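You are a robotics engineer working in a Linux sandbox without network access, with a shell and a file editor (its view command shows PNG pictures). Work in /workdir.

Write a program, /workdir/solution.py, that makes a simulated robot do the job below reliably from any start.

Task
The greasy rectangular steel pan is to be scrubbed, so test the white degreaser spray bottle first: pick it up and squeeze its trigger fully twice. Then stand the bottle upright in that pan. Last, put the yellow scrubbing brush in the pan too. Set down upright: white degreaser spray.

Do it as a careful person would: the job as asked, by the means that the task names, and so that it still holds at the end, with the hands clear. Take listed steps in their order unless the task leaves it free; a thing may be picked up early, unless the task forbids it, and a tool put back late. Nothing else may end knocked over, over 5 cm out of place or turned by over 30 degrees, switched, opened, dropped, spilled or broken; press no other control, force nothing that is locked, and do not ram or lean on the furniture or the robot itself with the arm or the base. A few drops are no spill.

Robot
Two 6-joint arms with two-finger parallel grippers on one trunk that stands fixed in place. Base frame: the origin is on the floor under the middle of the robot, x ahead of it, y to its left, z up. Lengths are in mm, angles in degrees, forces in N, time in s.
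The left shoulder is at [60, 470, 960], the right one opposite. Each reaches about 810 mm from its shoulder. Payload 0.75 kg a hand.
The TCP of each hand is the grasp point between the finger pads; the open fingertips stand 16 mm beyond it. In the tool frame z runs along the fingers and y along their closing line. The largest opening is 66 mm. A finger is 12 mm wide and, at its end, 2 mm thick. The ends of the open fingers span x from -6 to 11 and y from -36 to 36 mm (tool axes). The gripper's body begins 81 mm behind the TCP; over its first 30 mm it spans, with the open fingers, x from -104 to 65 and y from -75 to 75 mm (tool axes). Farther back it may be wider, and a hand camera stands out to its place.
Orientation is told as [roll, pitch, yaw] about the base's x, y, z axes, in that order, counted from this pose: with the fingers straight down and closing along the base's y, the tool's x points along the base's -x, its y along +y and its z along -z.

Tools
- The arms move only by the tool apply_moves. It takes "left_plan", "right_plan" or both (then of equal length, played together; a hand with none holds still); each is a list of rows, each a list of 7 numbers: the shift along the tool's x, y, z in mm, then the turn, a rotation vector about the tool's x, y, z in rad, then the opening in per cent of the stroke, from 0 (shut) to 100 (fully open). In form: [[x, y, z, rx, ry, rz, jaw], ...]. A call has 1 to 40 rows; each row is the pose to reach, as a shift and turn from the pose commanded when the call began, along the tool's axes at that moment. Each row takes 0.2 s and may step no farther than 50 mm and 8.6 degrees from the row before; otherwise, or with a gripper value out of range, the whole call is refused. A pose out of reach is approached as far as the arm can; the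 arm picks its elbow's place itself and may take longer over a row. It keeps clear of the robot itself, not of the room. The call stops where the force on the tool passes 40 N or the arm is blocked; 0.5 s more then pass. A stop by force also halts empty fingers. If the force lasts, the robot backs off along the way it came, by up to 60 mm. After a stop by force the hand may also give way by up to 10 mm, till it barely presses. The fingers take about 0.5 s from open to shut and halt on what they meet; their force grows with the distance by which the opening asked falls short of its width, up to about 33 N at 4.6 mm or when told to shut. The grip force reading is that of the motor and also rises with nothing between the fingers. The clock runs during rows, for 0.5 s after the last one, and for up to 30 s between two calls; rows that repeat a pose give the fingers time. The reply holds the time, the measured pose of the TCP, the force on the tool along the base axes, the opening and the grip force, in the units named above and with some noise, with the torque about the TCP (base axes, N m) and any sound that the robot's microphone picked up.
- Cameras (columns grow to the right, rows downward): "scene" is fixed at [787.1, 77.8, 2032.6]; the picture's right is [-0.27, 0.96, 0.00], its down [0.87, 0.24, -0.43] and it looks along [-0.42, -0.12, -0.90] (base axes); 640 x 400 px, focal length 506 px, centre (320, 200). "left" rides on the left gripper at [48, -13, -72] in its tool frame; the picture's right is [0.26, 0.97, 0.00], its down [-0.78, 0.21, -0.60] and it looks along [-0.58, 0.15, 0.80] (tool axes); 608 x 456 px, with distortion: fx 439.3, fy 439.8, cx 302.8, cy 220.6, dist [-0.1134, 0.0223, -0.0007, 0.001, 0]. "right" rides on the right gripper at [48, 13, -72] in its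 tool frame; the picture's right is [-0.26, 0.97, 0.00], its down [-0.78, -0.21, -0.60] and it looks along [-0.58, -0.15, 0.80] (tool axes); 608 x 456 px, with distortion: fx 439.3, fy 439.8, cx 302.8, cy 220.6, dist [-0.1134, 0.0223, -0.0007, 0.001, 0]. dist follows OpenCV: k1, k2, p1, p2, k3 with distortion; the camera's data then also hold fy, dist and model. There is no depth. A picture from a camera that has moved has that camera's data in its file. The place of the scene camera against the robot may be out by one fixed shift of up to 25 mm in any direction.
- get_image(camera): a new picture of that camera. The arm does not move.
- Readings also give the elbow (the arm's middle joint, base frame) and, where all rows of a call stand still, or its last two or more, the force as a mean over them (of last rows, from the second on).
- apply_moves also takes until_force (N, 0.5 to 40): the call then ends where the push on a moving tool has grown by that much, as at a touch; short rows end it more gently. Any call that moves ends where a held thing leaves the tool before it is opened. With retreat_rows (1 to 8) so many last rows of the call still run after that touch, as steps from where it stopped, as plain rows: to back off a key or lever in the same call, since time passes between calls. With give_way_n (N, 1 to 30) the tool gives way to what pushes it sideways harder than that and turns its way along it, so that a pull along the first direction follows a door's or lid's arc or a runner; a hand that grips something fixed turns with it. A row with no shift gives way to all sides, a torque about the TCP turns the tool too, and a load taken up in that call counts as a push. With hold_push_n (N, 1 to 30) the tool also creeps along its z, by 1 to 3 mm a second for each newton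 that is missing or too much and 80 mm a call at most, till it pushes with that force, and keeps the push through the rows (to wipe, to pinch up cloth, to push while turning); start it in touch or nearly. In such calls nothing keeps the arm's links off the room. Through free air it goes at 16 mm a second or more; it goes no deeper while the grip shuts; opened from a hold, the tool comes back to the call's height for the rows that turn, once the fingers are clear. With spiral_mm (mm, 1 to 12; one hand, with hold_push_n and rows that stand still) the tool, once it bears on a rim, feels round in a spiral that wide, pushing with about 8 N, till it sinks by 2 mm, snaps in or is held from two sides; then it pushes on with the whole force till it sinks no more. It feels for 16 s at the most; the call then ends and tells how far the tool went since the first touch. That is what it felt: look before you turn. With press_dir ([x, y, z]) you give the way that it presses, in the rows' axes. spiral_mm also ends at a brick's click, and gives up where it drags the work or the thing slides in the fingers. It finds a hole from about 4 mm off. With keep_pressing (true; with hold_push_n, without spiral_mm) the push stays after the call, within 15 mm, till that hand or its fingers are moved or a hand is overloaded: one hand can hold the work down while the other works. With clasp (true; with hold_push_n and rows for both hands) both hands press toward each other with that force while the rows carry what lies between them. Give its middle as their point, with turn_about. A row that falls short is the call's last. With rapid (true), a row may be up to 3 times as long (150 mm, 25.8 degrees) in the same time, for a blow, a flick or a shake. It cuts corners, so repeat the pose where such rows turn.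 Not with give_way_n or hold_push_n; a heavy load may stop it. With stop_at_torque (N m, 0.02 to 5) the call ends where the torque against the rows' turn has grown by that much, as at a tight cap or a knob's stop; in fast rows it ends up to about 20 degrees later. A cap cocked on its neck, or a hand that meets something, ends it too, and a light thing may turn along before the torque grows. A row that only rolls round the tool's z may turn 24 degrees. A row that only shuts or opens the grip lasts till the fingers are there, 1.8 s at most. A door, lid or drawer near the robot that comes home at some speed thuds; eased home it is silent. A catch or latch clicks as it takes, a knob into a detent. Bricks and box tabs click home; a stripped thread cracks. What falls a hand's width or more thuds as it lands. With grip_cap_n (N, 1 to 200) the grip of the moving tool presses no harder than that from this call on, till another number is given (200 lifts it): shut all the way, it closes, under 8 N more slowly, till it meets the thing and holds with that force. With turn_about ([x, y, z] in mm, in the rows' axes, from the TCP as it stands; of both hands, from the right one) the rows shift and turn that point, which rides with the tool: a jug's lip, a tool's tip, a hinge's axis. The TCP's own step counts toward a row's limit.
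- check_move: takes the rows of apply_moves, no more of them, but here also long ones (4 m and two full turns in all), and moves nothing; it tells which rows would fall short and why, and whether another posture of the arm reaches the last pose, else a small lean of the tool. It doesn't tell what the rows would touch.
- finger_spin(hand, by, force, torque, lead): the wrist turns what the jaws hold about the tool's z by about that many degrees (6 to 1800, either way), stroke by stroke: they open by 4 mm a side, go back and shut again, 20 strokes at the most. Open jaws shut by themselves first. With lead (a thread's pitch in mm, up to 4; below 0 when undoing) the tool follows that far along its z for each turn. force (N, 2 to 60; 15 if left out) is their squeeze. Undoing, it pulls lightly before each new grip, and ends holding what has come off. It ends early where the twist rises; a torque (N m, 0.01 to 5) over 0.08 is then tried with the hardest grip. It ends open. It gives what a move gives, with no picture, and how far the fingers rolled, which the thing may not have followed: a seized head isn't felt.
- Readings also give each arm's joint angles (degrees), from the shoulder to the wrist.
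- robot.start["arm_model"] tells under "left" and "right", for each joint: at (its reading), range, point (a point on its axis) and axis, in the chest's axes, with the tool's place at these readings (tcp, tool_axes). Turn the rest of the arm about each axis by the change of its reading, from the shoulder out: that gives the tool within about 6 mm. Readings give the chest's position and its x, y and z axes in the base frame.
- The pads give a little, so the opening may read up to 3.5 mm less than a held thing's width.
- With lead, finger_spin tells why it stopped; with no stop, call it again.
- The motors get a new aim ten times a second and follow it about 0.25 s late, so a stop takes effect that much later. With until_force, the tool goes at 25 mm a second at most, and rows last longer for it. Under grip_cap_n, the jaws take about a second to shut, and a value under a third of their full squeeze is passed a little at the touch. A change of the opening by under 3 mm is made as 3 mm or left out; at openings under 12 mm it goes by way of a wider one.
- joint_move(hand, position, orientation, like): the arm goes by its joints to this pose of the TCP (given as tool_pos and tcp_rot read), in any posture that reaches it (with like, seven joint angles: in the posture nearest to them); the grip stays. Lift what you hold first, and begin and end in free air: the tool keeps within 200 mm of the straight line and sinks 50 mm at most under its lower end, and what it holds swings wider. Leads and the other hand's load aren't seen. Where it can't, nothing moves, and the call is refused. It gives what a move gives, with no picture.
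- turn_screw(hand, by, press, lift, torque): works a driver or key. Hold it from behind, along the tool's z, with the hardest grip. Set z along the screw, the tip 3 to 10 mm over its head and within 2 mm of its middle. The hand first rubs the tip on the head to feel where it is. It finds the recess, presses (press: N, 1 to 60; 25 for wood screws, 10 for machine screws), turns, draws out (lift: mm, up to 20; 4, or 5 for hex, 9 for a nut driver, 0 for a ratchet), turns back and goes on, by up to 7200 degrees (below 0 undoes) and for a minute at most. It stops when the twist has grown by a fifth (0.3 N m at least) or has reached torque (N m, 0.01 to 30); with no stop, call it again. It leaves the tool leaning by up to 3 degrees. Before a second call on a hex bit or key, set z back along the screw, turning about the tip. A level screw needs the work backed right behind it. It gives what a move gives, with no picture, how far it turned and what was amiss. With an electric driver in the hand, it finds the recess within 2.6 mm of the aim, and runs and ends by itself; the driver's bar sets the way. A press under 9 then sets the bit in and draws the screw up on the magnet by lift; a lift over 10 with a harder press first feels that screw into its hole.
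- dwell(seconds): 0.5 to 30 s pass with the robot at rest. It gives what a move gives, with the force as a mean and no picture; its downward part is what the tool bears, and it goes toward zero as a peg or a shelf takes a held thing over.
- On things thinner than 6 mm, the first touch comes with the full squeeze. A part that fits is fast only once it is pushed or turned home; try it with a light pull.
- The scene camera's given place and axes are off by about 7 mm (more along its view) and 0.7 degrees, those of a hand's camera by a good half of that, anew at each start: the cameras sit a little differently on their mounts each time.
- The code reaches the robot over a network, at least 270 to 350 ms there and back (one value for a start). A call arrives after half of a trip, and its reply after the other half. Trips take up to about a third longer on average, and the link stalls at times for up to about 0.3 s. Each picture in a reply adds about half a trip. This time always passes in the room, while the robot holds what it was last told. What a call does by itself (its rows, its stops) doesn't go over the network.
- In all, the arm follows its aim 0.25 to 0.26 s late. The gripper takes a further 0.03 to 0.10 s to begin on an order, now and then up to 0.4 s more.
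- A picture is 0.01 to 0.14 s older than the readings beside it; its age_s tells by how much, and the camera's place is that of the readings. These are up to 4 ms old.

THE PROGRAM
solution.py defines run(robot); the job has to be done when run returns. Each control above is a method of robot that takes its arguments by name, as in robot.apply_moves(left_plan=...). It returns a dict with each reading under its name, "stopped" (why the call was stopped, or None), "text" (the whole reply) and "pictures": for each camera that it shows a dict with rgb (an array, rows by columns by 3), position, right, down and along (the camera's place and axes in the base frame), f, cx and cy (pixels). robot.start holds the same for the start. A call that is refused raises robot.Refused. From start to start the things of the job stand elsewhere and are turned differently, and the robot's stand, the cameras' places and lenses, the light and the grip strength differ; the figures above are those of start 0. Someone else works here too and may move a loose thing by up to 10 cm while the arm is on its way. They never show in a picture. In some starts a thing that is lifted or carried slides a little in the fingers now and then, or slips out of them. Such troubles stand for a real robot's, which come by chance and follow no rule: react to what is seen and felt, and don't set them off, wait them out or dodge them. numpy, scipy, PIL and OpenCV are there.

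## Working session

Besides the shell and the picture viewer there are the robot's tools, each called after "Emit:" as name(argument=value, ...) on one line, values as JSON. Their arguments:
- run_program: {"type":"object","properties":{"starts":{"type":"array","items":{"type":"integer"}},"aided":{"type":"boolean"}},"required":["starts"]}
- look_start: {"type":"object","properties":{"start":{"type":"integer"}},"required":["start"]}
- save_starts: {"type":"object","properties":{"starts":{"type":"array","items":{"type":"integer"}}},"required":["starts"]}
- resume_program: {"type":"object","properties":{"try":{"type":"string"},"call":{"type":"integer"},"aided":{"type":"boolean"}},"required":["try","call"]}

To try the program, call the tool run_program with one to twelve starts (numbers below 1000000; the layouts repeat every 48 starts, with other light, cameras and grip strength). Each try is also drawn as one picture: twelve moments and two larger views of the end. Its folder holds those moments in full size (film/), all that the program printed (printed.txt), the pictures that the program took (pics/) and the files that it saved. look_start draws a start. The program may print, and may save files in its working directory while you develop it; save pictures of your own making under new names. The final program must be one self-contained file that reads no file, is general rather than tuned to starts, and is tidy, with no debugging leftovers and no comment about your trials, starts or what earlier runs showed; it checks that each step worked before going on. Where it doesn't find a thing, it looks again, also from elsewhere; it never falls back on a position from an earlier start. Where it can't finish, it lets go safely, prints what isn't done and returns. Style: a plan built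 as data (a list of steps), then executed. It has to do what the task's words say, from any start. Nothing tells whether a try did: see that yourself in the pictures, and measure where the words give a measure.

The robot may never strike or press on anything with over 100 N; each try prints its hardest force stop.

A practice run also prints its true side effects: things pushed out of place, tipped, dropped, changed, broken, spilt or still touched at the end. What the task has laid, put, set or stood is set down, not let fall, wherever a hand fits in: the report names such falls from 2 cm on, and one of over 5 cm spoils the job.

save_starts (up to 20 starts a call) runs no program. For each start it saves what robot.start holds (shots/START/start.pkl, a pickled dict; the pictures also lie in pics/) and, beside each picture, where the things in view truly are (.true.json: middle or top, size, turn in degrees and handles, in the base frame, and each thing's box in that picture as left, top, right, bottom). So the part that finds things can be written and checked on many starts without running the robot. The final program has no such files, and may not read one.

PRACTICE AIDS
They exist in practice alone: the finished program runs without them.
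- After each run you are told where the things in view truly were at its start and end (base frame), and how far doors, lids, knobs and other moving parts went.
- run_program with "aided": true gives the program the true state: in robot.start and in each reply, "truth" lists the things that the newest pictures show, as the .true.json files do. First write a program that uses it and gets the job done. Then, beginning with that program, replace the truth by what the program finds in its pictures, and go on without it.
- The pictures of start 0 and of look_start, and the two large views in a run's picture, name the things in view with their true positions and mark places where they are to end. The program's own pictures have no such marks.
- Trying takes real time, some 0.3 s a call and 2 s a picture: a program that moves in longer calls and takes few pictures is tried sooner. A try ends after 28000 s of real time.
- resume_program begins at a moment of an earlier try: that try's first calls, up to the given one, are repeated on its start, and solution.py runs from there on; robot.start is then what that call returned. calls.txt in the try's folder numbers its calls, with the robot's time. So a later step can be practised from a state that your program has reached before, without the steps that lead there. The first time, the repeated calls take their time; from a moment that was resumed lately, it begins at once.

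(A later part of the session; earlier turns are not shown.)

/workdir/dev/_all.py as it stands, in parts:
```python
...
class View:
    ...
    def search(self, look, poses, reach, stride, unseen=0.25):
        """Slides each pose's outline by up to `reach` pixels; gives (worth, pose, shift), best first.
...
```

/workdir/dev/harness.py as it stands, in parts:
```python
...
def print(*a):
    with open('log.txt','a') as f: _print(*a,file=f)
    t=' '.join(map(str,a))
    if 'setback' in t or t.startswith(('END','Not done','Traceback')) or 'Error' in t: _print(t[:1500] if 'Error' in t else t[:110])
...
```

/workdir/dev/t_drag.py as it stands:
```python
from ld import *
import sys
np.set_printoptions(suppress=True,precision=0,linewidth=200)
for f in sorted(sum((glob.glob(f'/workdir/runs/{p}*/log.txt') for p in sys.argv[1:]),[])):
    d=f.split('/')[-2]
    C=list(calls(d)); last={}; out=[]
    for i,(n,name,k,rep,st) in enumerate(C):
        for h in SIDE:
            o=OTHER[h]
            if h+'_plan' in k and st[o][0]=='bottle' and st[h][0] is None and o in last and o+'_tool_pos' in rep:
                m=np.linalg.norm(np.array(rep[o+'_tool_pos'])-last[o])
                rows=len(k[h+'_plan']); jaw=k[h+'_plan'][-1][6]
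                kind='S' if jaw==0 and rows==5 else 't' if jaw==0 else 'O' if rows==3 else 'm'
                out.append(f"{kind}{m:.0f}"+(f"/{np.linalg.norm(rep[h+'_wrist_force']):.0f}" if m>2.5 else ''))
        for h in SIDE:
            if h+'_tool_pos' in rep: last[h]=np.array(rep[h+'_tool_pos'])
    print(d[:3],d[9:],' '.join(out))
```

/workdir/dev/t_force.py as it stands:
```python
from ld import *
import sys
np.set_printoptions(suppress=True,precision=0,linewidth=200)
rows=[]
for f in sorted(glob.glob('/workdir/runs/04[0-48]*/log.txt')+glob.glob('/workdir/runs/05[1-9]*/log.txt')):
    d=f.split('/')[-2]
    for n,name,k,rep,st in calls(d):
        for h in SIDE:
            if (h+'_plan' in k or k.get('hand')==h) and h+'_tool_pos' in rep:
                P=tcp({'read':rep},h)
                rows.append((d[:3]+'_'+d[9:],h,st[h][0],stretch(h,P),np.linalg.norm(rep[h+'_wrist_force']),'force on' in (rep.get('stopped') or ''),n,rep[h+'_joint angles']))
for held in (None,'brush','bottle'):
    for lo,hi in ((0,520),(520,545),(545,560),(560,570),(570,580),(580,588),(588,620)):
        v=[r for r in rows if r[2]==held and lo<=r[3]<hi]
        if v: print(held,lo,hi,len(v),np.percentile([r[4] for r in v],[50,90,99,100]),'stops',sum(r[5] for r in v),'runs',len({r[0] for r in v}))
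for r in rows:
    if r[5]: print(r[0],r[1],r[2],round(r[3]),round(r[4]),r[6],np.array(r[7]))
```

Emit:
run_program(starts=[8082,8069,8097,8098,8101,8071,8080,8076,8075,8096,8085,8092], aided=true)

```text
start 8082: the program ran to its end; ended at 607 s after 304 calls; force stops 2, the hardest at 40 N; side effects: none; picture: runs/053_start8082/film.png
truly, at the start (base frame, mm): white degreaser spray middle [562.0, -204.0, 1010.0], turned -153.0 degrees; degreaser trigger middle [592.0, -188.0, 1120.0], turned to -0.0 degrees (shut 0.0, open 22.0); gastro pan top [434.0, 135.0, 859.0], turned -164.0 degrees; scrubbing brush middle [335.0, -278.0, 897.0], turned -16.0 degrees; steam pan middle [434.0, 135.0, 905.0], turned -164.0 degrees
truly, at the end (base frame, mm): white degreaser spray middle [511.0, 103.0, 1014.0], turned -70.0 degrees; degreaser trigger middle [500.0, 134.0, 1124.0], turned to -0.0 degrees (shut 0.0, open 22.0); gastro pan top [434.0, 135.0, 859.0], turned -164.0 degrees; scrubbing brush middle [420.0, 166.0, 901.0], turned 32.0 degrees; steam pan middle [434.0, 135.0, 905.0], turned -164.0 degrees
truly, parts that move: degreaser trigger turns from 0 (shut) to 22 (open) degrees: -0 at the start, -0 to 22 on the way, -0 at the end; sanitiser pump slides from 0 (shut) to 20 (open) mm: -0 at the start, -0 to -0 on the way, -0 at the end; utensil drawer slides from 0 (shut) to 400 (open) mm: 0 at the start, 0 to 0 on the way, 0 at the end; dish soap pump slides from 0 (shut) to 20 (open) mm: -0 at the start, -0 to -0 on the way, -0 at the end; towel drawer slides from 0 (shut) to 400 (open) mm: 0 at the start, 0 to 0 on the way, 0 at the end
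  setback: a move was stopped: stopped in row 12 (left hand): the force on the tool passed its limit at 40 N (
slide bottle -2 0
  setback: the brush has been moved
  setback: a move was stopped: stopped in row 5 (left hand): the force on the tool passed its limit at 40 N (t
END calls 304 pics 94 t 606.5 cpu 64

start 8069: the program ran to its end; ended at 481 s after 242 calls; force stops 0; side effects: none; picture: runs/053_start8069/film.png
truly, at the start (base frame, mm): white degreaser spray middle [572.0, -6.0, 1010.0], turned 178.0 degrees; degreaser trigger middle [606.0, -8.0, 1120.0], turned to -0.0 degrees (shut 0.0, open 22.0); gastro pan top [482.0, 307.0, 859.0], turned -167.0 degrees; scrubbing brush middle [368.0, -175.0, 897.0], turned -59.0 degrees; steam pan middle [482.0, 307.0, 905.0], turned -167.0 degrees
truly, at the end (base frame, mm): white degreaser spray middle [554.0, 376.0, 1014.0], turned -137.0 degrees; degreaser trigger middle [579.0, 399.0, 1124.0], turned to -0.0 degrees (shut 0.0, open 22.0); scrubbing brush middle [414.0, 290.0, 901.0], turned -98.0 degrees; steam pan middle [482.0, 307.0, 905.0], turned -167.0 degrees
truly, parts that move: degreaser trigger turns from 0 (shut) to 22 (open) degrees: -0 at the start, -0 to 22 on the way, -0 at the end; sanitiser pump slides from 0 (shut) to 20 (open) mm: -0 at the start, -0 to -0 on the way, -0 at the end; dish soap pump slides from 0 (shut) to 20 (open) mm: -0 at the start, -0 to -0 on the way, -0 at the end; utensil drawer slides from 0 (shut) to 400 (open) mm: 0 at the start, 0 to 0 on the way, 0 at the end
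slide bottle 55 0
slide bottle 1 0
slide brush 8 14
  setback: the brush has turned in the fingers
END calls 241 pics 77 t 480.2 cpu 53

start 8097: the program ran to its end; ended at 418 s after 217 calls; force stops 0; side effects: none; picture: runs/053_start8097/film.png
truly, at the start (base frame, mm): white degreaser spray middle [631.0, -234.0, 1010.0], turned 164.0 degrees; degreaser trigger middle [664.0, -243.0, 1120.0], turned to -0.0 degrees (shut 0.0, open 22.0); gastro pan top [434.0, 195.0, 859.0], turned 4.0 degrees; scrubbing brush middle [440.0, -220.0, 897.0], turned -80.0 degrees; steam pan middle [434.0, 195.0, 905.0], turned 4.0 degrees; baked-on ramekin middle [592.0, -600.0, 878.0], turned -90.0 degrees
truly, at the end (base frame, mm): white degreaser spray middle [351.0, 143.0, 1014.0], turned 176.0 degrees; degreaser trigger middle [385.0, 140.0, 1124.0], turned to -0.0 degrees (shut 0.0, open 22.0); gastro pan top [434.0, 195.0, 859.0], turned 4.0 degrees; scrubbing brush middle [500.0, 203.0, 901.0], turned 108.0 degrees; steam pan middle [434.0, 195.0, 905.0], turned 4.0 degrees
truly, parts that move: degreaser trigger turns from 0 (shut) to 22 (open) degrees: -0 at the start, -0 to 22 on the way, -0 at the end; utensil drawer slides from 0 (shut) to 400 (open) mm: 0 at the start, 0 to 0 on the way, 0 at the end; dish soap pump slides from 0 (shut) to 20 (open) mm: -0 at the start, -0 to -0 on the way, -0 at the end; sanitiser pump slides from 0 (shut) to 20 (open) mm: -0 at the start, -0 to -0 on the way, -0 at the end
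  setback: the brush has been moved
END calls 217 pics 70 t 417.7 cpu 45

start 8098: the program ran to its end; ended at 420 s after 218 calls; force stops 0; side effects: none; picture: runs/053_start8098/film.png
truly, at the start (base frame, mm): white degreaser spray middle [537.0, -53.0, 1010.0], turned -123.0 degrees; degreaser trigger middle [555.0, -24.0, 1120.0], turned to -0.0 degrees (shut 0.0, open 22.0); gastro pan top [385.0, 218.0, 859.0], turned -97.0 degrees; scrubbing brush middle [423.0, -250.0, 897.0], turned 82.0 degrees; steam pan middle [385.0, 218.0, 905.0], turned -97.0 degrees
truly, at the end (base frame, mm): white degreaser spray middle [327.0, 147.0, 1014.0], turned -112.0 degrees; degreaser trigger middle [340.0, 179.0, 1124.0], turned to -0.0 degrees (shut 0.0, open 22.0); gastro pan top [385.0, 218.0, 859.0], turned -97.0 degrees; scrubbing brush middle [427.0, 220.0, 901.0], turned -78.0 degrees; steam pan middle [385.0, 218.0, 905.0], turned -97.0 degrees
truly, parts that move: degreaser trigger turns from 0 (shut) to 22 (open) degrees: -0 at the start, -0 to 22 on the way, -0 at the end; utensil drawer slides from 0 (shut) to 400 (open) mm: 0 at the start, 0 to 0 on the way, 0 at the end; dish soap pump slides from 0 (shut) to 20 (open) mm: -0 at the start, -0 to -0 on the way, -0 at the end; towel drawer slides from 0 (shut) to 400 (open) mm: 0 at the start, 0 to 0 on the way, 0 at the end
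slide bottle 5 0
END calls 218 pics 67 t 419.4 cpu 44

start 8101: the program ran to its end; ended at 742 s after 352 calls; force stops 0; side effects: none; picture: runs/053_start8101/film.png
truly, at the start (base frame, mm): white degreaser spray middle [440.0, -225.0, 1010.0], turned 41.0 degrees; degreaser trigger middle [415.0, -248.0, 1120.0], turned to -0.0 degrees (shut 0.0, open 22.0); gastro pan top [390.0, 150.0, 859.0], turned -172.0 degrees; scrubbing brush middle [361.0, -369.0, 897.0], turned 26.0 degrees; steam pan middle [390.0, 150.0, 905.0], turned -172.0 degrees; sponge middle [700.0, 505.0, 871.0]
truly, at the end (base frame, mm): white degreaser spray middle [324.0, 107.0, 1014.0], turned -46.0 degrees; degreaser trigger middle [301.0, 131.0, 1124.0], turned to -0.0 degrees (shut 0.0, open 22.0); scrubbing brush middle [471.0, 169.0, 901.0], turned -84.0 degrees; steam pan middle [390.0, 150.0, 905.0], turned -172.0 degrees
truly, parts that move: degreaser trigger turns from 0 (shut) to 22 (open) degrees: -0 at the start, -0 to 22 on the way, -0 at the end; sanitiser pump slides from 0 (shut) to 20 (open) mm: -0 at the start, -0 to -0 on the way, -0 at the end; dish soap pump slides from 0 (shut) to 20 (open) mm: -0 at the start, -0 to -0 on the way, -0 at the end; utensil drawer slides from 0 (shut) to 400 (open) mm: 0 at the start, 0 to 0 on the way, 0 at the end; towel drawer slides from 0 (shut) to 400 (open) mm: 0 at the start, 0 to 0 on the way, 0 at the end
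slide bottle -1 0
  setback: a pose is out of the left arm's reach
  setback: the bottle is turned otherwise than it seemed
  setback: the left hand's camera doesn't see the brush
END calls 352 pics 112 t 741.5 cpu 92

start 8071: the program ran to its end; ended at 357 s after 169 calls; force stops 0; side effects: none; picture: runs/053_start8071/film.png
truly, at the start (base frame, mm): white degreaser spray middle [561.0, -135.0, 1010.0], turned -23.0 degrees; degreaser trigger middle [530.0, -121.0, 1120.0], turned to -0.0 degrees (shut 0.0, open 22.0); gastro pan top [371.0, 182.0, 859.0], turned 87.0 degrees; scrubbing brush middle [337.0, -120.0, 897.0], turned 110.0 degrees; steam pan middle [371.0, 182.0, 905.0], turned 87.0 degrees; baked-on ramekin middle [580.0, -515.0, 878.0], turned -90.0 degrees
truly, at the end (base frame, mm): white degreaser spray middle [397.0, 114.0, 1014.0], turned -27.0 degrees; degreaser trigger middle [367.0, 129.0, 1124.0], turned to -0.0 degrees (shut 0.0, open 22.0); gastro pan top [371.0, 182.0, 859.0], turned 87.0 degrees; scrubbing brush middle [364.0, 264.0, 901.0], turned 177.0 degrees; steam pan middle [371.0, 182.0, 905.0], turned 87.0 degrees
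truly, parts that move: degreaser trigger turns from 0 (shut) to 22 (open) degrees: -0 at the start, -0 to 22 on the way, -0 at the end; sanitiser pump slides from 0 (shut) to 20 (open) mm: -0 at the start, -0 to -0 on the way, -0 at the end; utensil drawer slides from 0 (shut) to 400 (open) mm: 0 at the start, 0 to 0 on the way, 0 at the end; dish soap pump slides from 0 (shut) to 20 (open) mm: -0 at the start, -0 to -0 on the way, -0 at the end; towel drawer slides from 0 (shut) to 400 (open) mm: 0 at the start, 0 to 0 on the way, 0 at the end
slide bottle 4 0
slide brush 9 25
  setback: the brush has turned in the fingers
END calls 169 pics 55 t 356.4 cpu 42

start 8080: the program ran to its end; ended at 338 s after 159 calls; force stops 0; side effects: none; picture: runs/053_start8080/film.png
truly, at the start (base frame, mm): white degreaser spray middle [601.0, -289.0, 1010.0], turned -17.0 degrees; degreaser trigger middle [569.0, -279.0, 1120.0], turned to -0.0 degrees (shut 0.0, open 22.0); gastro pan top [433.0, 65.0, 859.0], turned -84.0 degrees; scrubbing brush middle [363.0, -207.0, 897.0], turned 24.0 degrees; steam pan middle [433.0, 65.0, 905.0], turned -84.0 degrees; baked-on ramekin middle [541.0, -700.0, 878.0], turned -90.0 degrees
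truly, at the end (base frame, mm): white degreaser spray middle [379.0, 120.0, 1014.0], turned 35.0 degrees; degreaser trigger middle [352.0, 100.0, 1124.0], turned to -0.0 degrees (shut 0.0, open 22.0); gastro pan top [433.0, 65.0, 859.0], turned -84.0 degrees; scrubbing brush middle [416.0, 6.0, 901.0], turned 53.0 degrees; steam pan middle [433.0, 65.0, 905.0], turned -84.0 degrees
truly, parts that move: degreaser trigger turns from 0 (shut) to 22 (open) degrees: -0 at the start, -0 to 22 on the way, -0 at the end; sanitiser pump slides from 0 (shut) to 20 (open) mm: -0 at the start, -0 to -0 on the way, -0 at the end; utensil drawer slides from 0 (shut) to 400 (open) mm: 0 at the start, 0 to 0 on the way, 0 at the end; dish soap pump slides from 0 (shut) to 20 (open) mm: -0 at the start, -0 to -0 on the way, -0 at the end
slide bottle 5 0
END calls 159 pics 52 t 337.5 cpu 39

start 8076: the program ran to its end; ended at 381 s after 174 calls; force stops 1, the hardest at 40 N; side effects: none; picture: runs/053_start8076/film.png
truly, at the start (base frame, mm): white degreaser spray middle [543.0, -191.0, 1010.0], turned -24.0 degrees; degreaser trigger middle [512.0, -177.0, 1120.0], turned to -0.0 degrees (shut 0.0, open 22.0); gastro pan top [435.0, 106.0, 859.0], turned -154.0 degrees; scrubbing brush middle [444.0, -433.0, 897.0], turned 159.0 degrees; steam pan middle [435.0, 106.0, 905.0], turned -154.0 degrees
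truly, at the end (base frame, mm): white degreaser spray middle [418.0, 150.0, 1014.0], turned -4.0 degrees; degreaser trigger middle [384.0, 153.0, 1124.0], turned to -0.0 degrees (shut 0.0, open 22.0); scrubbing brush middle [419.0, 41.0, 901.0], turned -150.0 degrees; steam pan middle [435.0, 106.0, 905.0], turned -154.0 degrees
truly, parts that move: degreaser trigger turns from 0 (shut) to 22 (open) degrees: -0 at the start, -0 to 22 on the way, -0 at the end; sanitiser pump slides from 0 (shut) to 20 (open) mm: -0 at the start, -0 to -0 on the way, -0 at the end; dish soap pump slides from 0 (shut) to 20 (open) mm: -0 at the start, -0 to -0 on the way, -0 at the end; utensil drawer slides from 0 (shut) to 400 (open) mm: 0 at the start, 0 to 0 on the way, 0 at the end
slide bottle 0 0
  setback: a move was stopped: stopped in row 33 (right hand): the force on the tool passed its limit at 40 N 
END calls 174 pics 57 t 380.4 cpu 43

start 8075: the program ran to its end; ended at 510 s after 261 calls; force stops 0; side effects: none; picture: runs/053_start8075/film.png
truly, at the start (base frame, mm): white degreaser spray middle [574.0, -139.0, 1010.0], turned -55.0 degrees; degreaser trigger middle [555.0, -111.0, 1120.0], turned to -0.0 degrees (shut 0.0, open 22.0); gastro pan top [481.0, 151.0, 859.0], turned -154.0 degrees; scrubbing brush middle [371.0, -221.0, 897.0], turned 88.0 degrees; steam pan middle [481.0, 151.0, 905.0], turned -154.0 degrees
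truly, at the end (base frame, mm): white degreaser spray middle [434.0, 88.0, 1014.0], turned -50.0 degrees; degreaser trigger middle [413.0, 113.0, 1124.0], turned to -0.0 degrees (shut 0.0, open 22.0); gastro pan top [481.0, 151.0, 859.0], turned -154.0 degrees; scrubbing brush middle [554.0, 196.0, 901.0], turned -61.0 degrees; steam pan middle [481.0, 151.0, 905.0], turned -154.0 degrees
truly, parts that move: degreaser trigger turns from 0 (shut) to 22 (open) degrees: -0 at the start, -0 to 22 on the way, -0 at the end; utensil drawer slides from 0 (shut) to 400 (open) mm: 0 at the start, 0 to 0 on the way, 0 at the end; dish soap pump slides from 0 (shut) to 20 (open) mm: -0 at the start, -0 to -0 on the way, -0 at the end; sanitiser pump slides from 0 (shut) to 20 (open) mm: -0 at the start, -0 to -0 on the way, -0 at the end
slide bottle 1 0
slide brush 7 1
  setback: the brush has been moved
END calls 261 pics 79 t 508.9 cpu 47

start 8096: the program ran to its end; ended at 551 s after 280 calls; force stops 0; side effects: none; picture: runs/053_start8096/film.png
truly, at the start (base frame, mm): white degreaser spray middle [667.0, -155.0, 1010.0], turned -9.0 degrees; gastro pan top [536.0, 128.0, 859.0], turned -12.0 degrees; scrubbing brush middle [488.0, -354.0, 897.0], turned -161.0 degrees; steam pan middle [536.0, 128.0, 905.0], turned -12.0 degrees
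truly, at the end (base frame, mm): white degreaser spray middle [613.0, 152.0, 1014.0], turned 39.0 degrees; degreaser trigger middle [587.0, 130.0, 1124.0], turned to -0.0 degrees (shut 0.0, open 22.0); gastro pan top [537.0, 129.0, 859.0], turned -12.0 degrees; scrubbing brush middle [488.0, 105.0, 901.0], turned 159.0 degrees; steam pan middle [537.0, 129.0, 905.0], turned -12.0 degrees
truly, parts that move: sanitiser pump slides from 0 (shut) to 20 (open) mm: -0 at the start, -0 to -0 on the way, -0 at the end; dish soap pump slides from 0 (shut) to 20 (open) mm: -0 at the start, -0 to -0 on the way, -0 at the end; utensil drawer slides from 0 (shut) to 400 (open) mm: 0 at the start, 0 to 0 on the way, 0 at the end; degreaser trigger turns from 0 (shut) to 22 (open) degrees: -0 at the start, -0 to 22 on the way, -0 at the end
  setback: the bottle has been moved
  setback: the bottle has been moved
slide bottle 8 0
END calls 278 pics 86 t 549.9 cpu 85

start 8085: the program ran to its end; ended at 632 s after 305 calls; force stops 0; side effects: none; picture: runs/053_start8085/film.png
truly, at the start (base frame, mm): white degreaser spray middle [596.0, -261.0, 1010.0], turned 33.0 degrees; degreaser trigger middle [568.0, -279.0, 1120.0], turned to -0.0 degrees (shut 0.0, open 22.0); gastro pan top [516.0, 77.0, 859.0], turned -88.0 degrees; scrubbing brush middle [339.0, -347.0, 897.0], turned -96.0 degrees; steam pan middle [516.0, 77.0, 905.0], turned -88.0 degrees; sponge middle [700.0, 505.0, 871.0]
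truly, at the end (base frame, mm): white degreaser spray middle [571.0, 1.0, 1014.0], turned -179.0 degrees; degreaser trigger middle [605.0, 1.0, 1124.0], turned to -0.0 degrees (shut 0.0, open 22.0); gastro pan top [516.0, 77.0, 859.0], turned -88.0 degrees; scrubbing brush middle [505.0, 151.0, 901.0], turned -13.0 degrees; steam pan middle [516.0, 77.0, 905.0], turned -88.0 degrees
truly, parts that move: degreaser trigger turns from 0 (shut) to 22 (open) degrees: -0 at the start, -0 to 22 on the way, -0 at the end; sanitiser pump slides from 0 (shut) to 20 (open) mm: -0 at the start, -0 to -0 on the way, -0 at the end; dish soap pump slides from 0 (shut) to 20 (open) mm: -0 at the start, -0 to -0 on the way, -0 at the end; utensil drawer slides from 0 (shut) to 400 (open) mm: 0 at the start, 0 to 0 on the way, 0 at the end
slide bottle 18 0
  setback: the bottle has been moved
slide bottle 6 0
slide bottle 6 0
  setback: the bottle has slid in the fingers
slide bottle 5 0
slide brush 8 16
  setback: the brush has turned in the fingers
END calls 305 pics 97 t 630.8 cpu 74

start 8092: the program ran to its end; ended at 482 s after 233 calls; force stops 1, the hardest at 40 N; side effects: none; picture: runs/053_start8092/film.png
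truly, at the start (base frame, mm): white degreaser spray middle [680.0, -216.0, 1010.0], turned -98.0 degrees; degreaser trigger middle [684.0, -182.0, 1120.0], turned to -0.0 degrees (shut 0.0, open 22.0); gastro pan top [469.0, 152.0, 859.0], turned -32.0 degrees; scrubbing brush middle [343.0, -331.0, 897.0], turned -104.0 degrees; steam pan middle [469.0, 152.0, 905.0], turned -32.0 degrees
truly, at the end (base frame, mm): white degreaser spray middle [519.0, 76.0, 1014.0], turned -63.0 degrees; degreaser trigger middle [504.0, 106.0, 1124.0], turned to -0.0 degrees (shut 0.0, open 22.0); gastro pan top [469.0, 152.0, 859.0], turned -32.0 degrees; scrubbing brush middle [451.0, 201.0, 901.0], turned -17.0 degrees; steam pan middle [469.0, 152.0, 905.0], turned -32.0 degrees
truly, parts that move: degreaser trigger turns from 0 (shut) to 22 (open) degrees: -0 at the start, -0 to 22 on the way, -0 at the end; sanitiser pump slides from 0 (shut) to 20 (open) mm: -0 at the start, -0 to -0 on the way, -0 at the end; dish soap pump slides from 0 (shut) to 20 (open) mm: -0 at the start, -0 to -0 on the way, -0 at the end; utensil drawer slides from 0 (shut) to 400 (open) mm: 0 at the start, 0 to 0 on the way, 0 at the end; towel drawer slides from 0 (shut) to 400 (open) mm: 0 at the start, 0 to 0 on the way, 0 at the end
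  setback: a move was stopped: stopped in row 6 (right hand): the force on the tool passed its limit at 40 N (
slide bottle 3 0
slide bottle 5 0
slide bottle 5 0
END calls 233 pics 72 t 480.9 cpu 43
```

```bash
cd /workdir; for s in 8082 8076 8092; do echo "== $s"; grep -v "bottle sc\|brush sc\|brushlook\|heard: click\|survey" runs/053_start$s/log.txt | cut -c1-170; done; cd dev; python t_force.py | tail -5; python t_drag.py 053
```

```text
== 8082
take the hands out of the view
find the pan, the bottle and the brush
pick up the bottle
   [7 t11] pick right bottle bearing 20 dip -8
   [31 t53] picked right bottle open 32.0 grip [  5.3   1.5 212. ] bias [12.  29.8  9.9] true [ 559.2 -209.   915. ] yaw 27 tilt 1
bring the free hand to the trigger
   [34 t67] carried to [ 380.4 -100.5  924.8] yaw 60 err 1.0 open 32.0 q [ 33.   5. 117. -54. -63.  48.]
squeeze the trigger fully
   [55 t109] SHUT 50.8 true [375.6 -93.  907. ] yaw 68 tilt 4 trigger 21.1
   [58 t113] PULL 22 3 0.64 widths [48.5, 31.4] trigger 22.0 true [375.6 -92.  905. ] yaw 68 tilt 4
squeeze the trigger fully again
   [72 t160] SHUT 50.8 true [374.6 -94.  901. ] yaw 68 tilt 6 trigger 22.0
   [75 t164] PULL 16 -9 0.6 widths [50.8, 31.4] trigger 22.0 true [376.9 -97.7 898. ] yaw 62 tilt 8
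   [90 t223] SHUT 47.9 true [372.3 -99.5 901. ] yaw 84 tilt 6 trigger 21.4
   [93 t226] PULL 22 17 0.56 widths [45.5, 30.0] trigger 22.0 true [373.3 -98.5 900. ] yaw 84 tilt 6
   [95 t232] TEXT apply_moves ['stopped in row 12 (left hand): the force on the tool passed its limit at 40 N (the readings are from after the stop); the commanded pose i
  setback: a move was stopped: stopped in row 12 (left hand): the force on the tool passed its limit at 40 N (the readings are from after the stop); the commanded pose is
stand the bottle upright in the pan
   [104 t246] SLIDE bottle grip [ 10.2   6.1 210.5] turn 0 open 30.0 true [370.1 -96.4 891. ] yaw 82 tilt 8
   [107 t259] carried to [398.6 -98.6 925.8] yaw 31 err 1.3 open 30.0 q [ 46.   1. 122.  -6. -45.   9.]
   [115 t272] touch 2.2 xy [ 0.3 -1.6] open 30.0 true [391.1 -91.2 854. ] yaw 53 tilt 3
pick up the bottle
   [123 t291] pick left bottle bearing -80 dip -8
   [137 t314] route left 2 legs
   [157 t346] picked left bottle open 32.0 grip [  2.2  -4.5 207.1] bias [12.6 54.3 -2.9] true [ 394.  -118.1  918. ] yaw 52 tilt 1
stand the bottle upright in the pan
   [159 t346] route left 2 legs
   [163 t362] carried to [512.2 107.7 993. ] yaw 107 err 16.0 open 32.0 q [ 58.  37.  52.  82. -85. -92.]
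   [164 t362] over pan sc 0.82 seen 0.55 bias [-5.5 49.3 -2.9] believed [ 81.2 -57.9 141. ] true [523.5  98.7 999. ] yaw 103 tilt 2 inpan [-76.   59.6 144. ]
   [167 t367] over pan sc 0.83 seen 0.54 bias [-4.4 47.7 -2.9] believed [ 65.8 -49.3 139.5] true [507.4 101.  999. ] yaw 112 tilt 3 inpan [-61.2  52.9 144. ]
   [181 t392] touch -1.8 xy [0.7 0.7] open 32.0 true [508.3  96.9 858. ] yaw 111 tilt 2 inpan [-61.   57.1   3. ]
   [185 t400] route left 2 legs
pick up the brush
   [195 t417] pick right brush bearing 0 dip 60
  setback: the brush has been moved
pick up the brush
   [212 t444] pick right brush bearing 0 dip 74
   [229 t472] picked right brush open 21.8 grip [-5.5  1.4 68.3] bias [11.6 51.6 -0.8] true [ 387. -310.  990.] yaw -18 tilt 1
put the brush in the pan
   [232 t480] carried to [ 387.  -131.1  914.4] yaw -30 err 2.7 open 21.8 q [ 52.  19.  80. -14.  76.  86.]
   [242 t497] touch -2.3 xy [2.3 0.6] open 21.8 true [ 399. -132.  855.] yaw -27 tilt 0
pick up the brush
   [250 t514] pick left brush bearing 0 dip 48
   [250 t514] route left 2 legs
   [269 t540] TEXT apply_moves ['stopped in row 5 (left hand): the force on the tool passed its limit at 40 N (the readings are from after the stop); the commanded pose i
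  setback: a move was stopped: stopped in row 5 (left hand): the force on the tool passed its limit at 40 N (the readings are from after the stop); the commanded pose is 
put the brush in the pan
   [270 t543] route left 3 legs
   [275 t558] carried to [419.8 176.2 994.1] yaw 30 err 2.3 open 23.4 q [ 57.  14.  80. -43.  84.  91.]
   [276 t558] over pan sc 0.91 seen 0.29 bias [-1.2 30.4 -2.2] believed [ 10.3  51.5 141.3] true [426. 184. 996.] yaw 33 tilt 2 inpan [ -5.8 -49.3 141. ]
   [278 t562] over pan sc 0.93 seen 0.22 bias [-0.9 30.1 -2.2] believed [ -0.2  41.  141.3] true [419. 171. 996.] yaw 32 tilt 2 inpan [  4.5 -38.7 141. ]
   [293 t588] touch -5.6 xy [2.2 0.1] open 23.4 true [422. 168. 859.] yaw 31 tilt 0 inpan [  2.4 -35.    4. ]
take the hands clear and look the work over
   [298 t599] route left 2 legs
The job is done.
END calls 304 pics 94 t 606.5 cpu 64
== 8076
take the hands out of the view
find the pan, the bottle and the brush
pick up the bottle
   [8 t13] pick right bottle bearing -100 dip -8
   [32 t56] picked right bottle open 31.9 grip [ -2.8  -4.5 210.8] bias [ 33.8 -39.2   1.2] true [ 550.9 -194.6  914. ] yaw 156 tilt 1
bring the free hand to the trigger
   [32 t56] route right 2 legs
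   [36 t73] carried to [ 329.8 -149.6  917.2] yaw 170 err 1.1 open 31.9 q [ 34. -12. 136. -45. -54.  41.]
squeeze the trigger fully
   [58 t116] SHUT 50.6 true [ 312.5 -139.8  912. ] yaw 173 tilt 0 trigger 22.0
   [61 t120] PULL 22 8 0.57 widths [50.6, 31.7] trigger 22.0 true [ 310.5 -140.1  911. ] yaw 179 tilt 0
squeeze the trigger fully again
   [72 t164] SHUT 50.4 true [ 311.5 -142.3  910. ] yaw 177 tilt 1 trigger 22.0
   [75 t168] PULL 22 8 0.57 widths [50.4, 31.2] trigger 22.0 true [ 309.5 -142.5  909. ] yaw -176 tilt 1
stand the bottle upright in the pan
   [87 t200] SLIDE bottle grip [ -0.7  -9.2 210.9] turn 0 open 31.2 true [ 313.5 -144.7  910. ] yaw -177 tilt 0
   [87 t200] route right 3 legs
   [90 t213] TEXT apply_moves ['stopped in row 33 (right hand): the force on the tool passed its limit at 40 N (the readings are from after the stop); the commanded pose 
  setback: a move was stopped: stopped in row 33 (right hand): the force on the tool passed its limit at 40 N (the readings are from after the stop); the commanded pose i
stand the bottle upright in the pan
   [96 t235] carried to [442.3 129.9 996.3] yaw 171 err 11.2 open 31.2 q [ 53.  37.  50. -72. -19.  77.]
   [97 t235] over pan sc 0.92 seen 0.48 bias [ 32.3 -36.4   1.2] believed [ 11.1  32.7 140.1] true [425.5 139.3 996. ] yaw -177 tilt 1 inpan [ -6.1 -34.1 141. ]
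   [113 t266] touch -4.2 xy [-0.8  0.2] open 31.0 true [420.5 145.5 858. ] yaw 176 tilt 2 inpan [ -4.3 -41.9   3. ]
pick up the brush
   [121 t283] pick right brush bearing 180 dip 60
   [141 t314] picked right brush open 23.0 grip [-6.   0.6 70.9] bias [ 17.  -28.3  -3.2] true [ 443. -436.  989.] yaw 158 tilt 0
put the brush in the pan
   [145 t328] carried to [ 430.7   57.1 1014.3] yaw -154 err 1.3 open 23.0 q [ 59.  30.  53. -18.  57.  39.]
   [146 t328] over pan sc 0.77 seen 0.48 bias [ 23.5 -33.3  -3.2] believed [-25.4 -34.1 162.4] true [419.  52. 995.] yaw -150 tilt 17 inpan [ 38.1  41.5 140. ]
   [164 t362] touch -2.1 xy [2.7 0.8] open 22.8 true [422.  42. 859.] yaw -150 tilt 0 inpan [39.7 51.8  4. ]
take the hands clear and look the work over
The job is done.
END calls 174 pics 57 t 380.4 cpu 43
== 8092
take the hands out of the view
find the pan, the bottle and the brush
pick up the bottle
   [7 t11] pick right bottle bearing -70 dip -8
   [28 t49] picked right bottle open 32.0 grip [  1.4  -4.1 210.9] bias [-10.  -11.5   3.8] true [ 701.2 -211.5  913. ] yaw 83 tilt 0
bring the free hand to the trigger
   [28 t49] route right 2 legs
   [30 t64] TEXT apply_moves ['stopped in row 6 (right hand): the force on the tool passed its limit at 40 N (the readings are from after the stop); the commanded pose is
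  setback: a move was stopped: stopped in row 6 (right hand): the force on the tool passed its limit at 40 N (the readings are from after the stop); the commanded pose is
bring the free hand to the trigger
   [34 t76] carried to [378.7 -99.8 922. ] yaw -170 err 3.9 open 31.2 q [ 26.  25.  87. -82. -97.  72.]
squeeze the trigger fully
   [52 t101] SLIDE bottle grip [  3.5  -7.9 213.5] turn 0 open 31.2 true [380.4 -98.  898. ] yaw -171 tilt 4
   [59 t124] SHUT 50.3 true [379.4 -97.  896. ] yaw -171 tilt 5 trigger 22.0
   [62 t130] PULL 22 6 0.59 widths [50.3, 30.8] trigger 22.0 true [378.3 -97.3 895. ] yaw -165 tilt 4
squeeze the trigger fully again
   [73 t170] SHUT 50.7 true [380.3 -98.3 893. ] yaw -165 tilt 5 trigger 22.0
   [76 t177] PULL 22 6 0.56 widths [50.3, 30.4] trigger 22.0 true [ 381.1 -100.8  894. ] yaw -160 tilt 5
stand the bottle upright in the pan
   [86 t205] route right 2 legs
   [92 t228] SLIDE bottle grip [  5.6 -14.6 218.5] turn 0 open 29.6 true [490.2  52.9 989. ] yaw 110 tilt 3 inpan [ 70.5 -72.8 134. ]
   [93 t230] carried to [ 492.9   36.2 1001.2] yaw 101 err 7.5 open 28.9 q [ 56.  29.  62.  67. -29. -66.]
   [94 t230] over pan sc 0.75 seen 0.26 bias [ 1.4 -9.7  3.8] believed [-66.5  76.4 142.5] true [487.1  49.9 994. ] yaw 109 tilt 4 inpan [ 69.5 -77.  139. ]
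   [96 t234] over pan sc 0.87 seen 0.33 bias [ 4.1 -8.4  3.8] believed [-78.6  52.3 138.1] true [511.   65.2 988. ] yaw 117 tilt 3 inpan [ 81.6 -51.4 133. ]
   [99 t236] SLIDE bottle grip [  7.  -19.3 223.4] turn 0 open 28.5 true [515.   64.2 990. ] yaw 117 tilt 3 inpan [ 85.5 -50.1 135. ]
   [112 t262] touch 2.5 xy [ 0.1 -0.7] open 28.5 true [517.   67.2 859. ] yaw 117 tilt 2 inpan [ 85.6 -46.5   4. ]
pick up the brush
   [122 t281] pick right brush bearing 180 dip 74
   [147 t321] picked right brush open 21.4 grip [-4.1 -1.6 67.9] bias [ 0.4 19.7  1.6] true [ 345. -334.  990.] yaw -105 tilt 1
put the brush in the pan
   [150 t330] carried to [314.2 -51.5 914.5] yaw -105 err 3.7 open 20.3 q [ 57.  16.  85.   7.  62. -21.]
   [161 t350] touch -5.9 xy [ 2.7 -0.8] open 20.3 true [319. -64. 855.] yaw -103 tilt 1
pick up the brush
   [170 t367] pick left brush bearing 0 dip 74
   [170 t367] route left 2 legs
   [179 t377] route left 2 legs
   [184 t386] route left 2 legs
   [200 t413] picked left brush open 21.8 grip [-4.5 -1.1 69.1] bias [-2.6  7.9  2.5] true [318. -72. 989.] yaw -103 tilt 15
put the brush in the pan
   [200 t413] route left 2 legs
   [204 t430] carried to [467.5 205.2 996.4] yaw -17 err 1.3 open 21.1 q [35. 12. 75. -4. 75. 19.]
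   [205 t430] over pan sc 0.69 seen 0.32 bias [-13.7   4.7   2.5] believed [ 23.5 -49.4 138.9] true [467. 203. 996.] yaw -15 tilt 4 inpan [-28.7  42.2 141. ]
   [208 t435] over pan sc 0.73 seen 0.40 bias [-15.7   7.    2.5] believed [ 29.4 -38.9 139.5] true [455. 199. 997.] yaw -15 tilt 4 inpan [-36.8  32.4 142. ]
   [224 t464] touch -8.1 xy [ 2.2 -0.5] open 20.7 true [454. 200. 859.] yaw -16 tilt 1 inpan [-38.2  32.8   4. ]
take the hands clear and look the work over
The job is done.
END calls 233 pics 72 t 480.9 cpu 43
051_8028 left brush 589 14 272 [ 74.  53.   0.  38. -24.  70.  51.]
053_8076 right bottle 574 5 90 [50. 38.  0. 48.  1. -4.  4.]
053_8082 left None 497 15 95 [ 64.  16.   0.  81. -60.  12.  67.]
053_8082 left brush 585 34 269 [ 69.  53.   0.  41. -32.  54.  52.]
053_8092 right bottle 577 35 30 [ 21.  30.   0.  46. -83. -86. 107.]
053 8069 m1 m1 m1 m1 m1 m5/19 S1 t3/15 O1 m1 m1 m3/22 S1 t2 O1 m3/23 m0
053 8071 m1 m1 m1 m1 m0 m0 m2 m1 S2 t1 O5/5 m6/16 m10/19 m1 m0 m1 m1 S2 t2 O5/4 m9/17 m14/22 m4/15
053 8075 m1 m1 m1 m0 m0 m1 S4/3 t1 O4/12 m2 m0 m1 S5/4 t0 O5/8 m2 m0
053 8076 m1 m1 m0 m0 m0 m1 m0 S3/18 t2 O3/14 m2 m0 m0 m1 m0 S2 t2 O2 m4/25 m0 m0
053 8080 m1 m1 m0 m0 m1 m0 m1 m0 S1 t3/17 O4/5 m6/10 m6/14 m0 m0 m0 S2 t2 O4/3 m6/13 m4/16 m0
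053 8082 m1 m1 m1 m0 m0 m1 m2 S2 t2 O2 m2 m3/23 m0 m0 m1 m2 O0 S3/7 t2 O2 m3/15 m3/19 m0 m0 m0 m0 m3/15 m0 S5/13 t2 O2 m10/15 m6/17
053 8085 m0 m0 m0 m0 m0 m3/22 m0 S1 t1 O1 m3/23 m0 m0 m3/18 m1 S1 t1 O1 m3/24 m0 m0
053 8092 m0 m0 m0 m0 m1 m1 m1 m1 S2 t3/20 O3/15 m3/20 m1 m0 m2 m1 S1 t2 O3/21 m3/24 m0 m0
053 8096 m1 m1 m1 m1 m1 m1 S5/16 t2 O6/21 m4/15 m0 m1 S5/4 t2 O6/10 m3/12 m0
053 8097 m1 m1 m0 m0 m0 m0 m5/27 S1 t1 O1 m6/34 m0 m4/25 S1 t1 O1 m1 m0
053 8098 m1 m1 m1 m1 m1 m1 m4/21 S2 t1 O1 m2 m0 m3/22 S2 t3/16 O2 m1 m0
053 8101 m1 m1 m1 m0 m1 m1 m1 S5/11 t2 O6/10 m1 m0 m1 m0 m0 m3/23 S7/5 t2 O7/5 m0 m0 m0 m1 m0 m0 m0 m0 m1 m1 S4/3 t3/26 O4/1 m3/17 m0 m0
```

```bash
cd /workdir; grep -c "heard: click" runs/053_*/log.txt; grep -H "PULL" runs/0[2-5]*/log.txt | python -c "
import sys,re,collections
rows=[]
for l in sys.stdin:
    m=re.search(r'runs/(\d+)_start(\d+).*PULL (\S+) .*widths \[([\d.]+), ([\d.]+)\] trigger (\S+)',l)
    if m and m[6]!='None': rows.append((m[1],m[2],m[3],max(float(m[4]),float(m[5])),float(m[6])))
print(len(rows))
for r in rows:
    if r[2]!='22' or r[4]<21.5 or r[3]>51.2: print(r)
print(collections.Counter(round(r[3]) for r in rows if r[4]>=21.5))
"; grep -l "out of turn" -r runs/*/printed.txt runs/*/log.txt 2>/dev/null | head; sed -n '/bring the free hand/,/stand the bottle/p' runs/053_start8082/log.txt | cut -c1-190
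```

```text
runs/053_start8069/log.txt:2
runs/053_start8071/log.txt:2
runs/053_start8075/log.txt:2
runs/053_start8076/log.txt:2
runs/053_start8080/log.txt:2
runs/053_start8082/log.txt:3
runs/053_start8085/log.txt:2
runs/053_start8092/log.txt:2
runs/053_start8096/log.txt:2
runs/053_start8097/log.txt:2
runs/053_start8098/log.txt:2
runs/053_start8101/log.txt:3
50
('053', '8082', '16', 50.8, 22.0)
('053', '8101', 'None', 40.6, 22.0)
Counter({50: 20, 51: 13, 49: 7, 48: 5, 45: 2, 46: 1, 41: 1, 43: 1})
bring the free hand to the trigger
   [34 t67] carried to [ 380.4 -100.5  924.8] yaw 60 err 1.0 open 32.0 q [ 33.   5. 117. -54. -63.  48.]
   [39 t73] #15 l bottle sc 0.74 seen 0.55 col 1.00 d [ 7.5 11.3 -2.5] dyaw 2 tilt 1.5 tcp [ 97.7  90.5 277.3]
   [41 t76] #16 l bottle sc 0.76 seen 0.47 col 1.00 d [ 1.  -1.8  0.1] dyaw 2 tilt 1.7 tcp [107.4  89.4 271.7]
   [43 t79] #17 l bottle sc 0.70 seen 0.49 col 1.00 d [-2.5  0.5 -2.2] dyaw 1 tilt 1.6 tcp [ 75.3  57.1 275.9]
   [45 t82] #18 l bottle sc 0.63 seen 0.54 col 1.00 d [-2.  -0.3 -1.7] dyaw -0 tilt 1.6 tcp [ 54.2  33.7 271.4]
   [47 t86] #19 l bottle sc 0.67 seen 0.56 col 1.00 d [-0.4  1.  -1.4] dyaw 1 tilt 1.6 tcp [ 33.7  14.9 262.7]
squeeze the trigger fully
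   [49 t86] #21 l bottle sc 0.68 seen 0.56 col 1.00 d [-0.1  0.4 -0.7] dyaw 0 tilt 1.5 tcp [ 33.4  14.7 263.4]
   [51 t90] #22 l bottle sc 0.64 seen 0.39 col 1.00 d [-1.1 -0.3 -0.4] dyaw 0 tilt 1.7 tcp [ 12.8  -2.7 253.1]
   [54 t107] TEXT apply_moves ['heard: click']
   [55 t109] SHUT 50.8 true [375.6 -93.  907. ] yaw 68 tilt 4 trigger 21.1
   [58 t113] PULL 22 3 0.64 widths [48.5, 31.4] trigger 22.0 true [375.6 -92.  905. ] yaw 68 tilt 4
squeeze the trigger fully again
   [63 t132] #27 l bottle sc 0.59 seen 0.54 col 1.00 d [ 0.   0.1 -2.3] dyaw 6 tilt 5.1 tcp [ 39.7  10.4 266.2]
   [65 t135] #28 l bottle sc 0.70 seen 0.55 col 1.00 d [ 1.5  2.4 -1.6] dyaw 1 tilt 5.0 tcp [ 31.5  14.5 262.1]
   [67 t138] #29 l bottle sc 0.60 seen 0.41 col 1.00 d [-1.1 -0.3 -0.5] dyaw 0 tilt 5.4 tcp [ 15.8  -2.2 257.2]
   [71 t158] TEXT apply_moves ['heard: click']
   [72 t160] SHUT 50.8 true [374.6 -94.  901. ] yaw 68 tilt 6 trigger 22.0
   [75 t164] PULL 16 -9 0.6 widths [50.8, 31.4] trigger 22.0 true [376.9 -97.7 898. ] yaw 62 tilt 8
   [81 t190] #34 l bottle sc 0.62 seen 0.56 col 1.00 d [ 4.9  1.8 -5.1] dyaw -5 tilt 7.2 tcp [ 40.3  12.2 261.1]
   [83 t194] #35 l bottle sc 0.66 seen 0.54 col 1.00 d [ 0.4  1.9 -2. ] dyaw 1 tilt 7.0 tcp [ 31.9  15.1 261.1]
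   [85 t197] #36 l bottle sc 0.69 seen 0.37 col 1.00 d [-1.6  0.2  0. ] dyaw 0 tilt 6.9 tcp [ 15.7  -3.1 250.1]
   [89 t221] TEXT apply_moves ['heard: click']
   [90 t223] SHUT 47.9 true [372.3 -99.5 901. ] yaw 84 tilt 6 trigger 21.4
   [93 t226] PULL 22 17 0.56 widths [45.5, 30.0] trigger 22.0 true [373.3 -98.5 900. ] yaw 84 tilt 6
   [95 t232] TEXT apply_moves ['stopped in row 12 (left hand): the force on the tool passed its limit at 40 N (the readings are from after the stop); the commanded pose is now the measured o
  setback: a move was stopped: stopped in row 12 (left hand): the force on the tool passed its limit at 40 N (the readings are from after the stop); the commanded pose is now the measured on
   [101 t246] #40 survey brush [ 318. -325.  855.] -17 err [-17.4 -46.8] pan [424.  93. 855.] 15 err [ -9.7 -41.6]
stand the bottle upright in the pan
```

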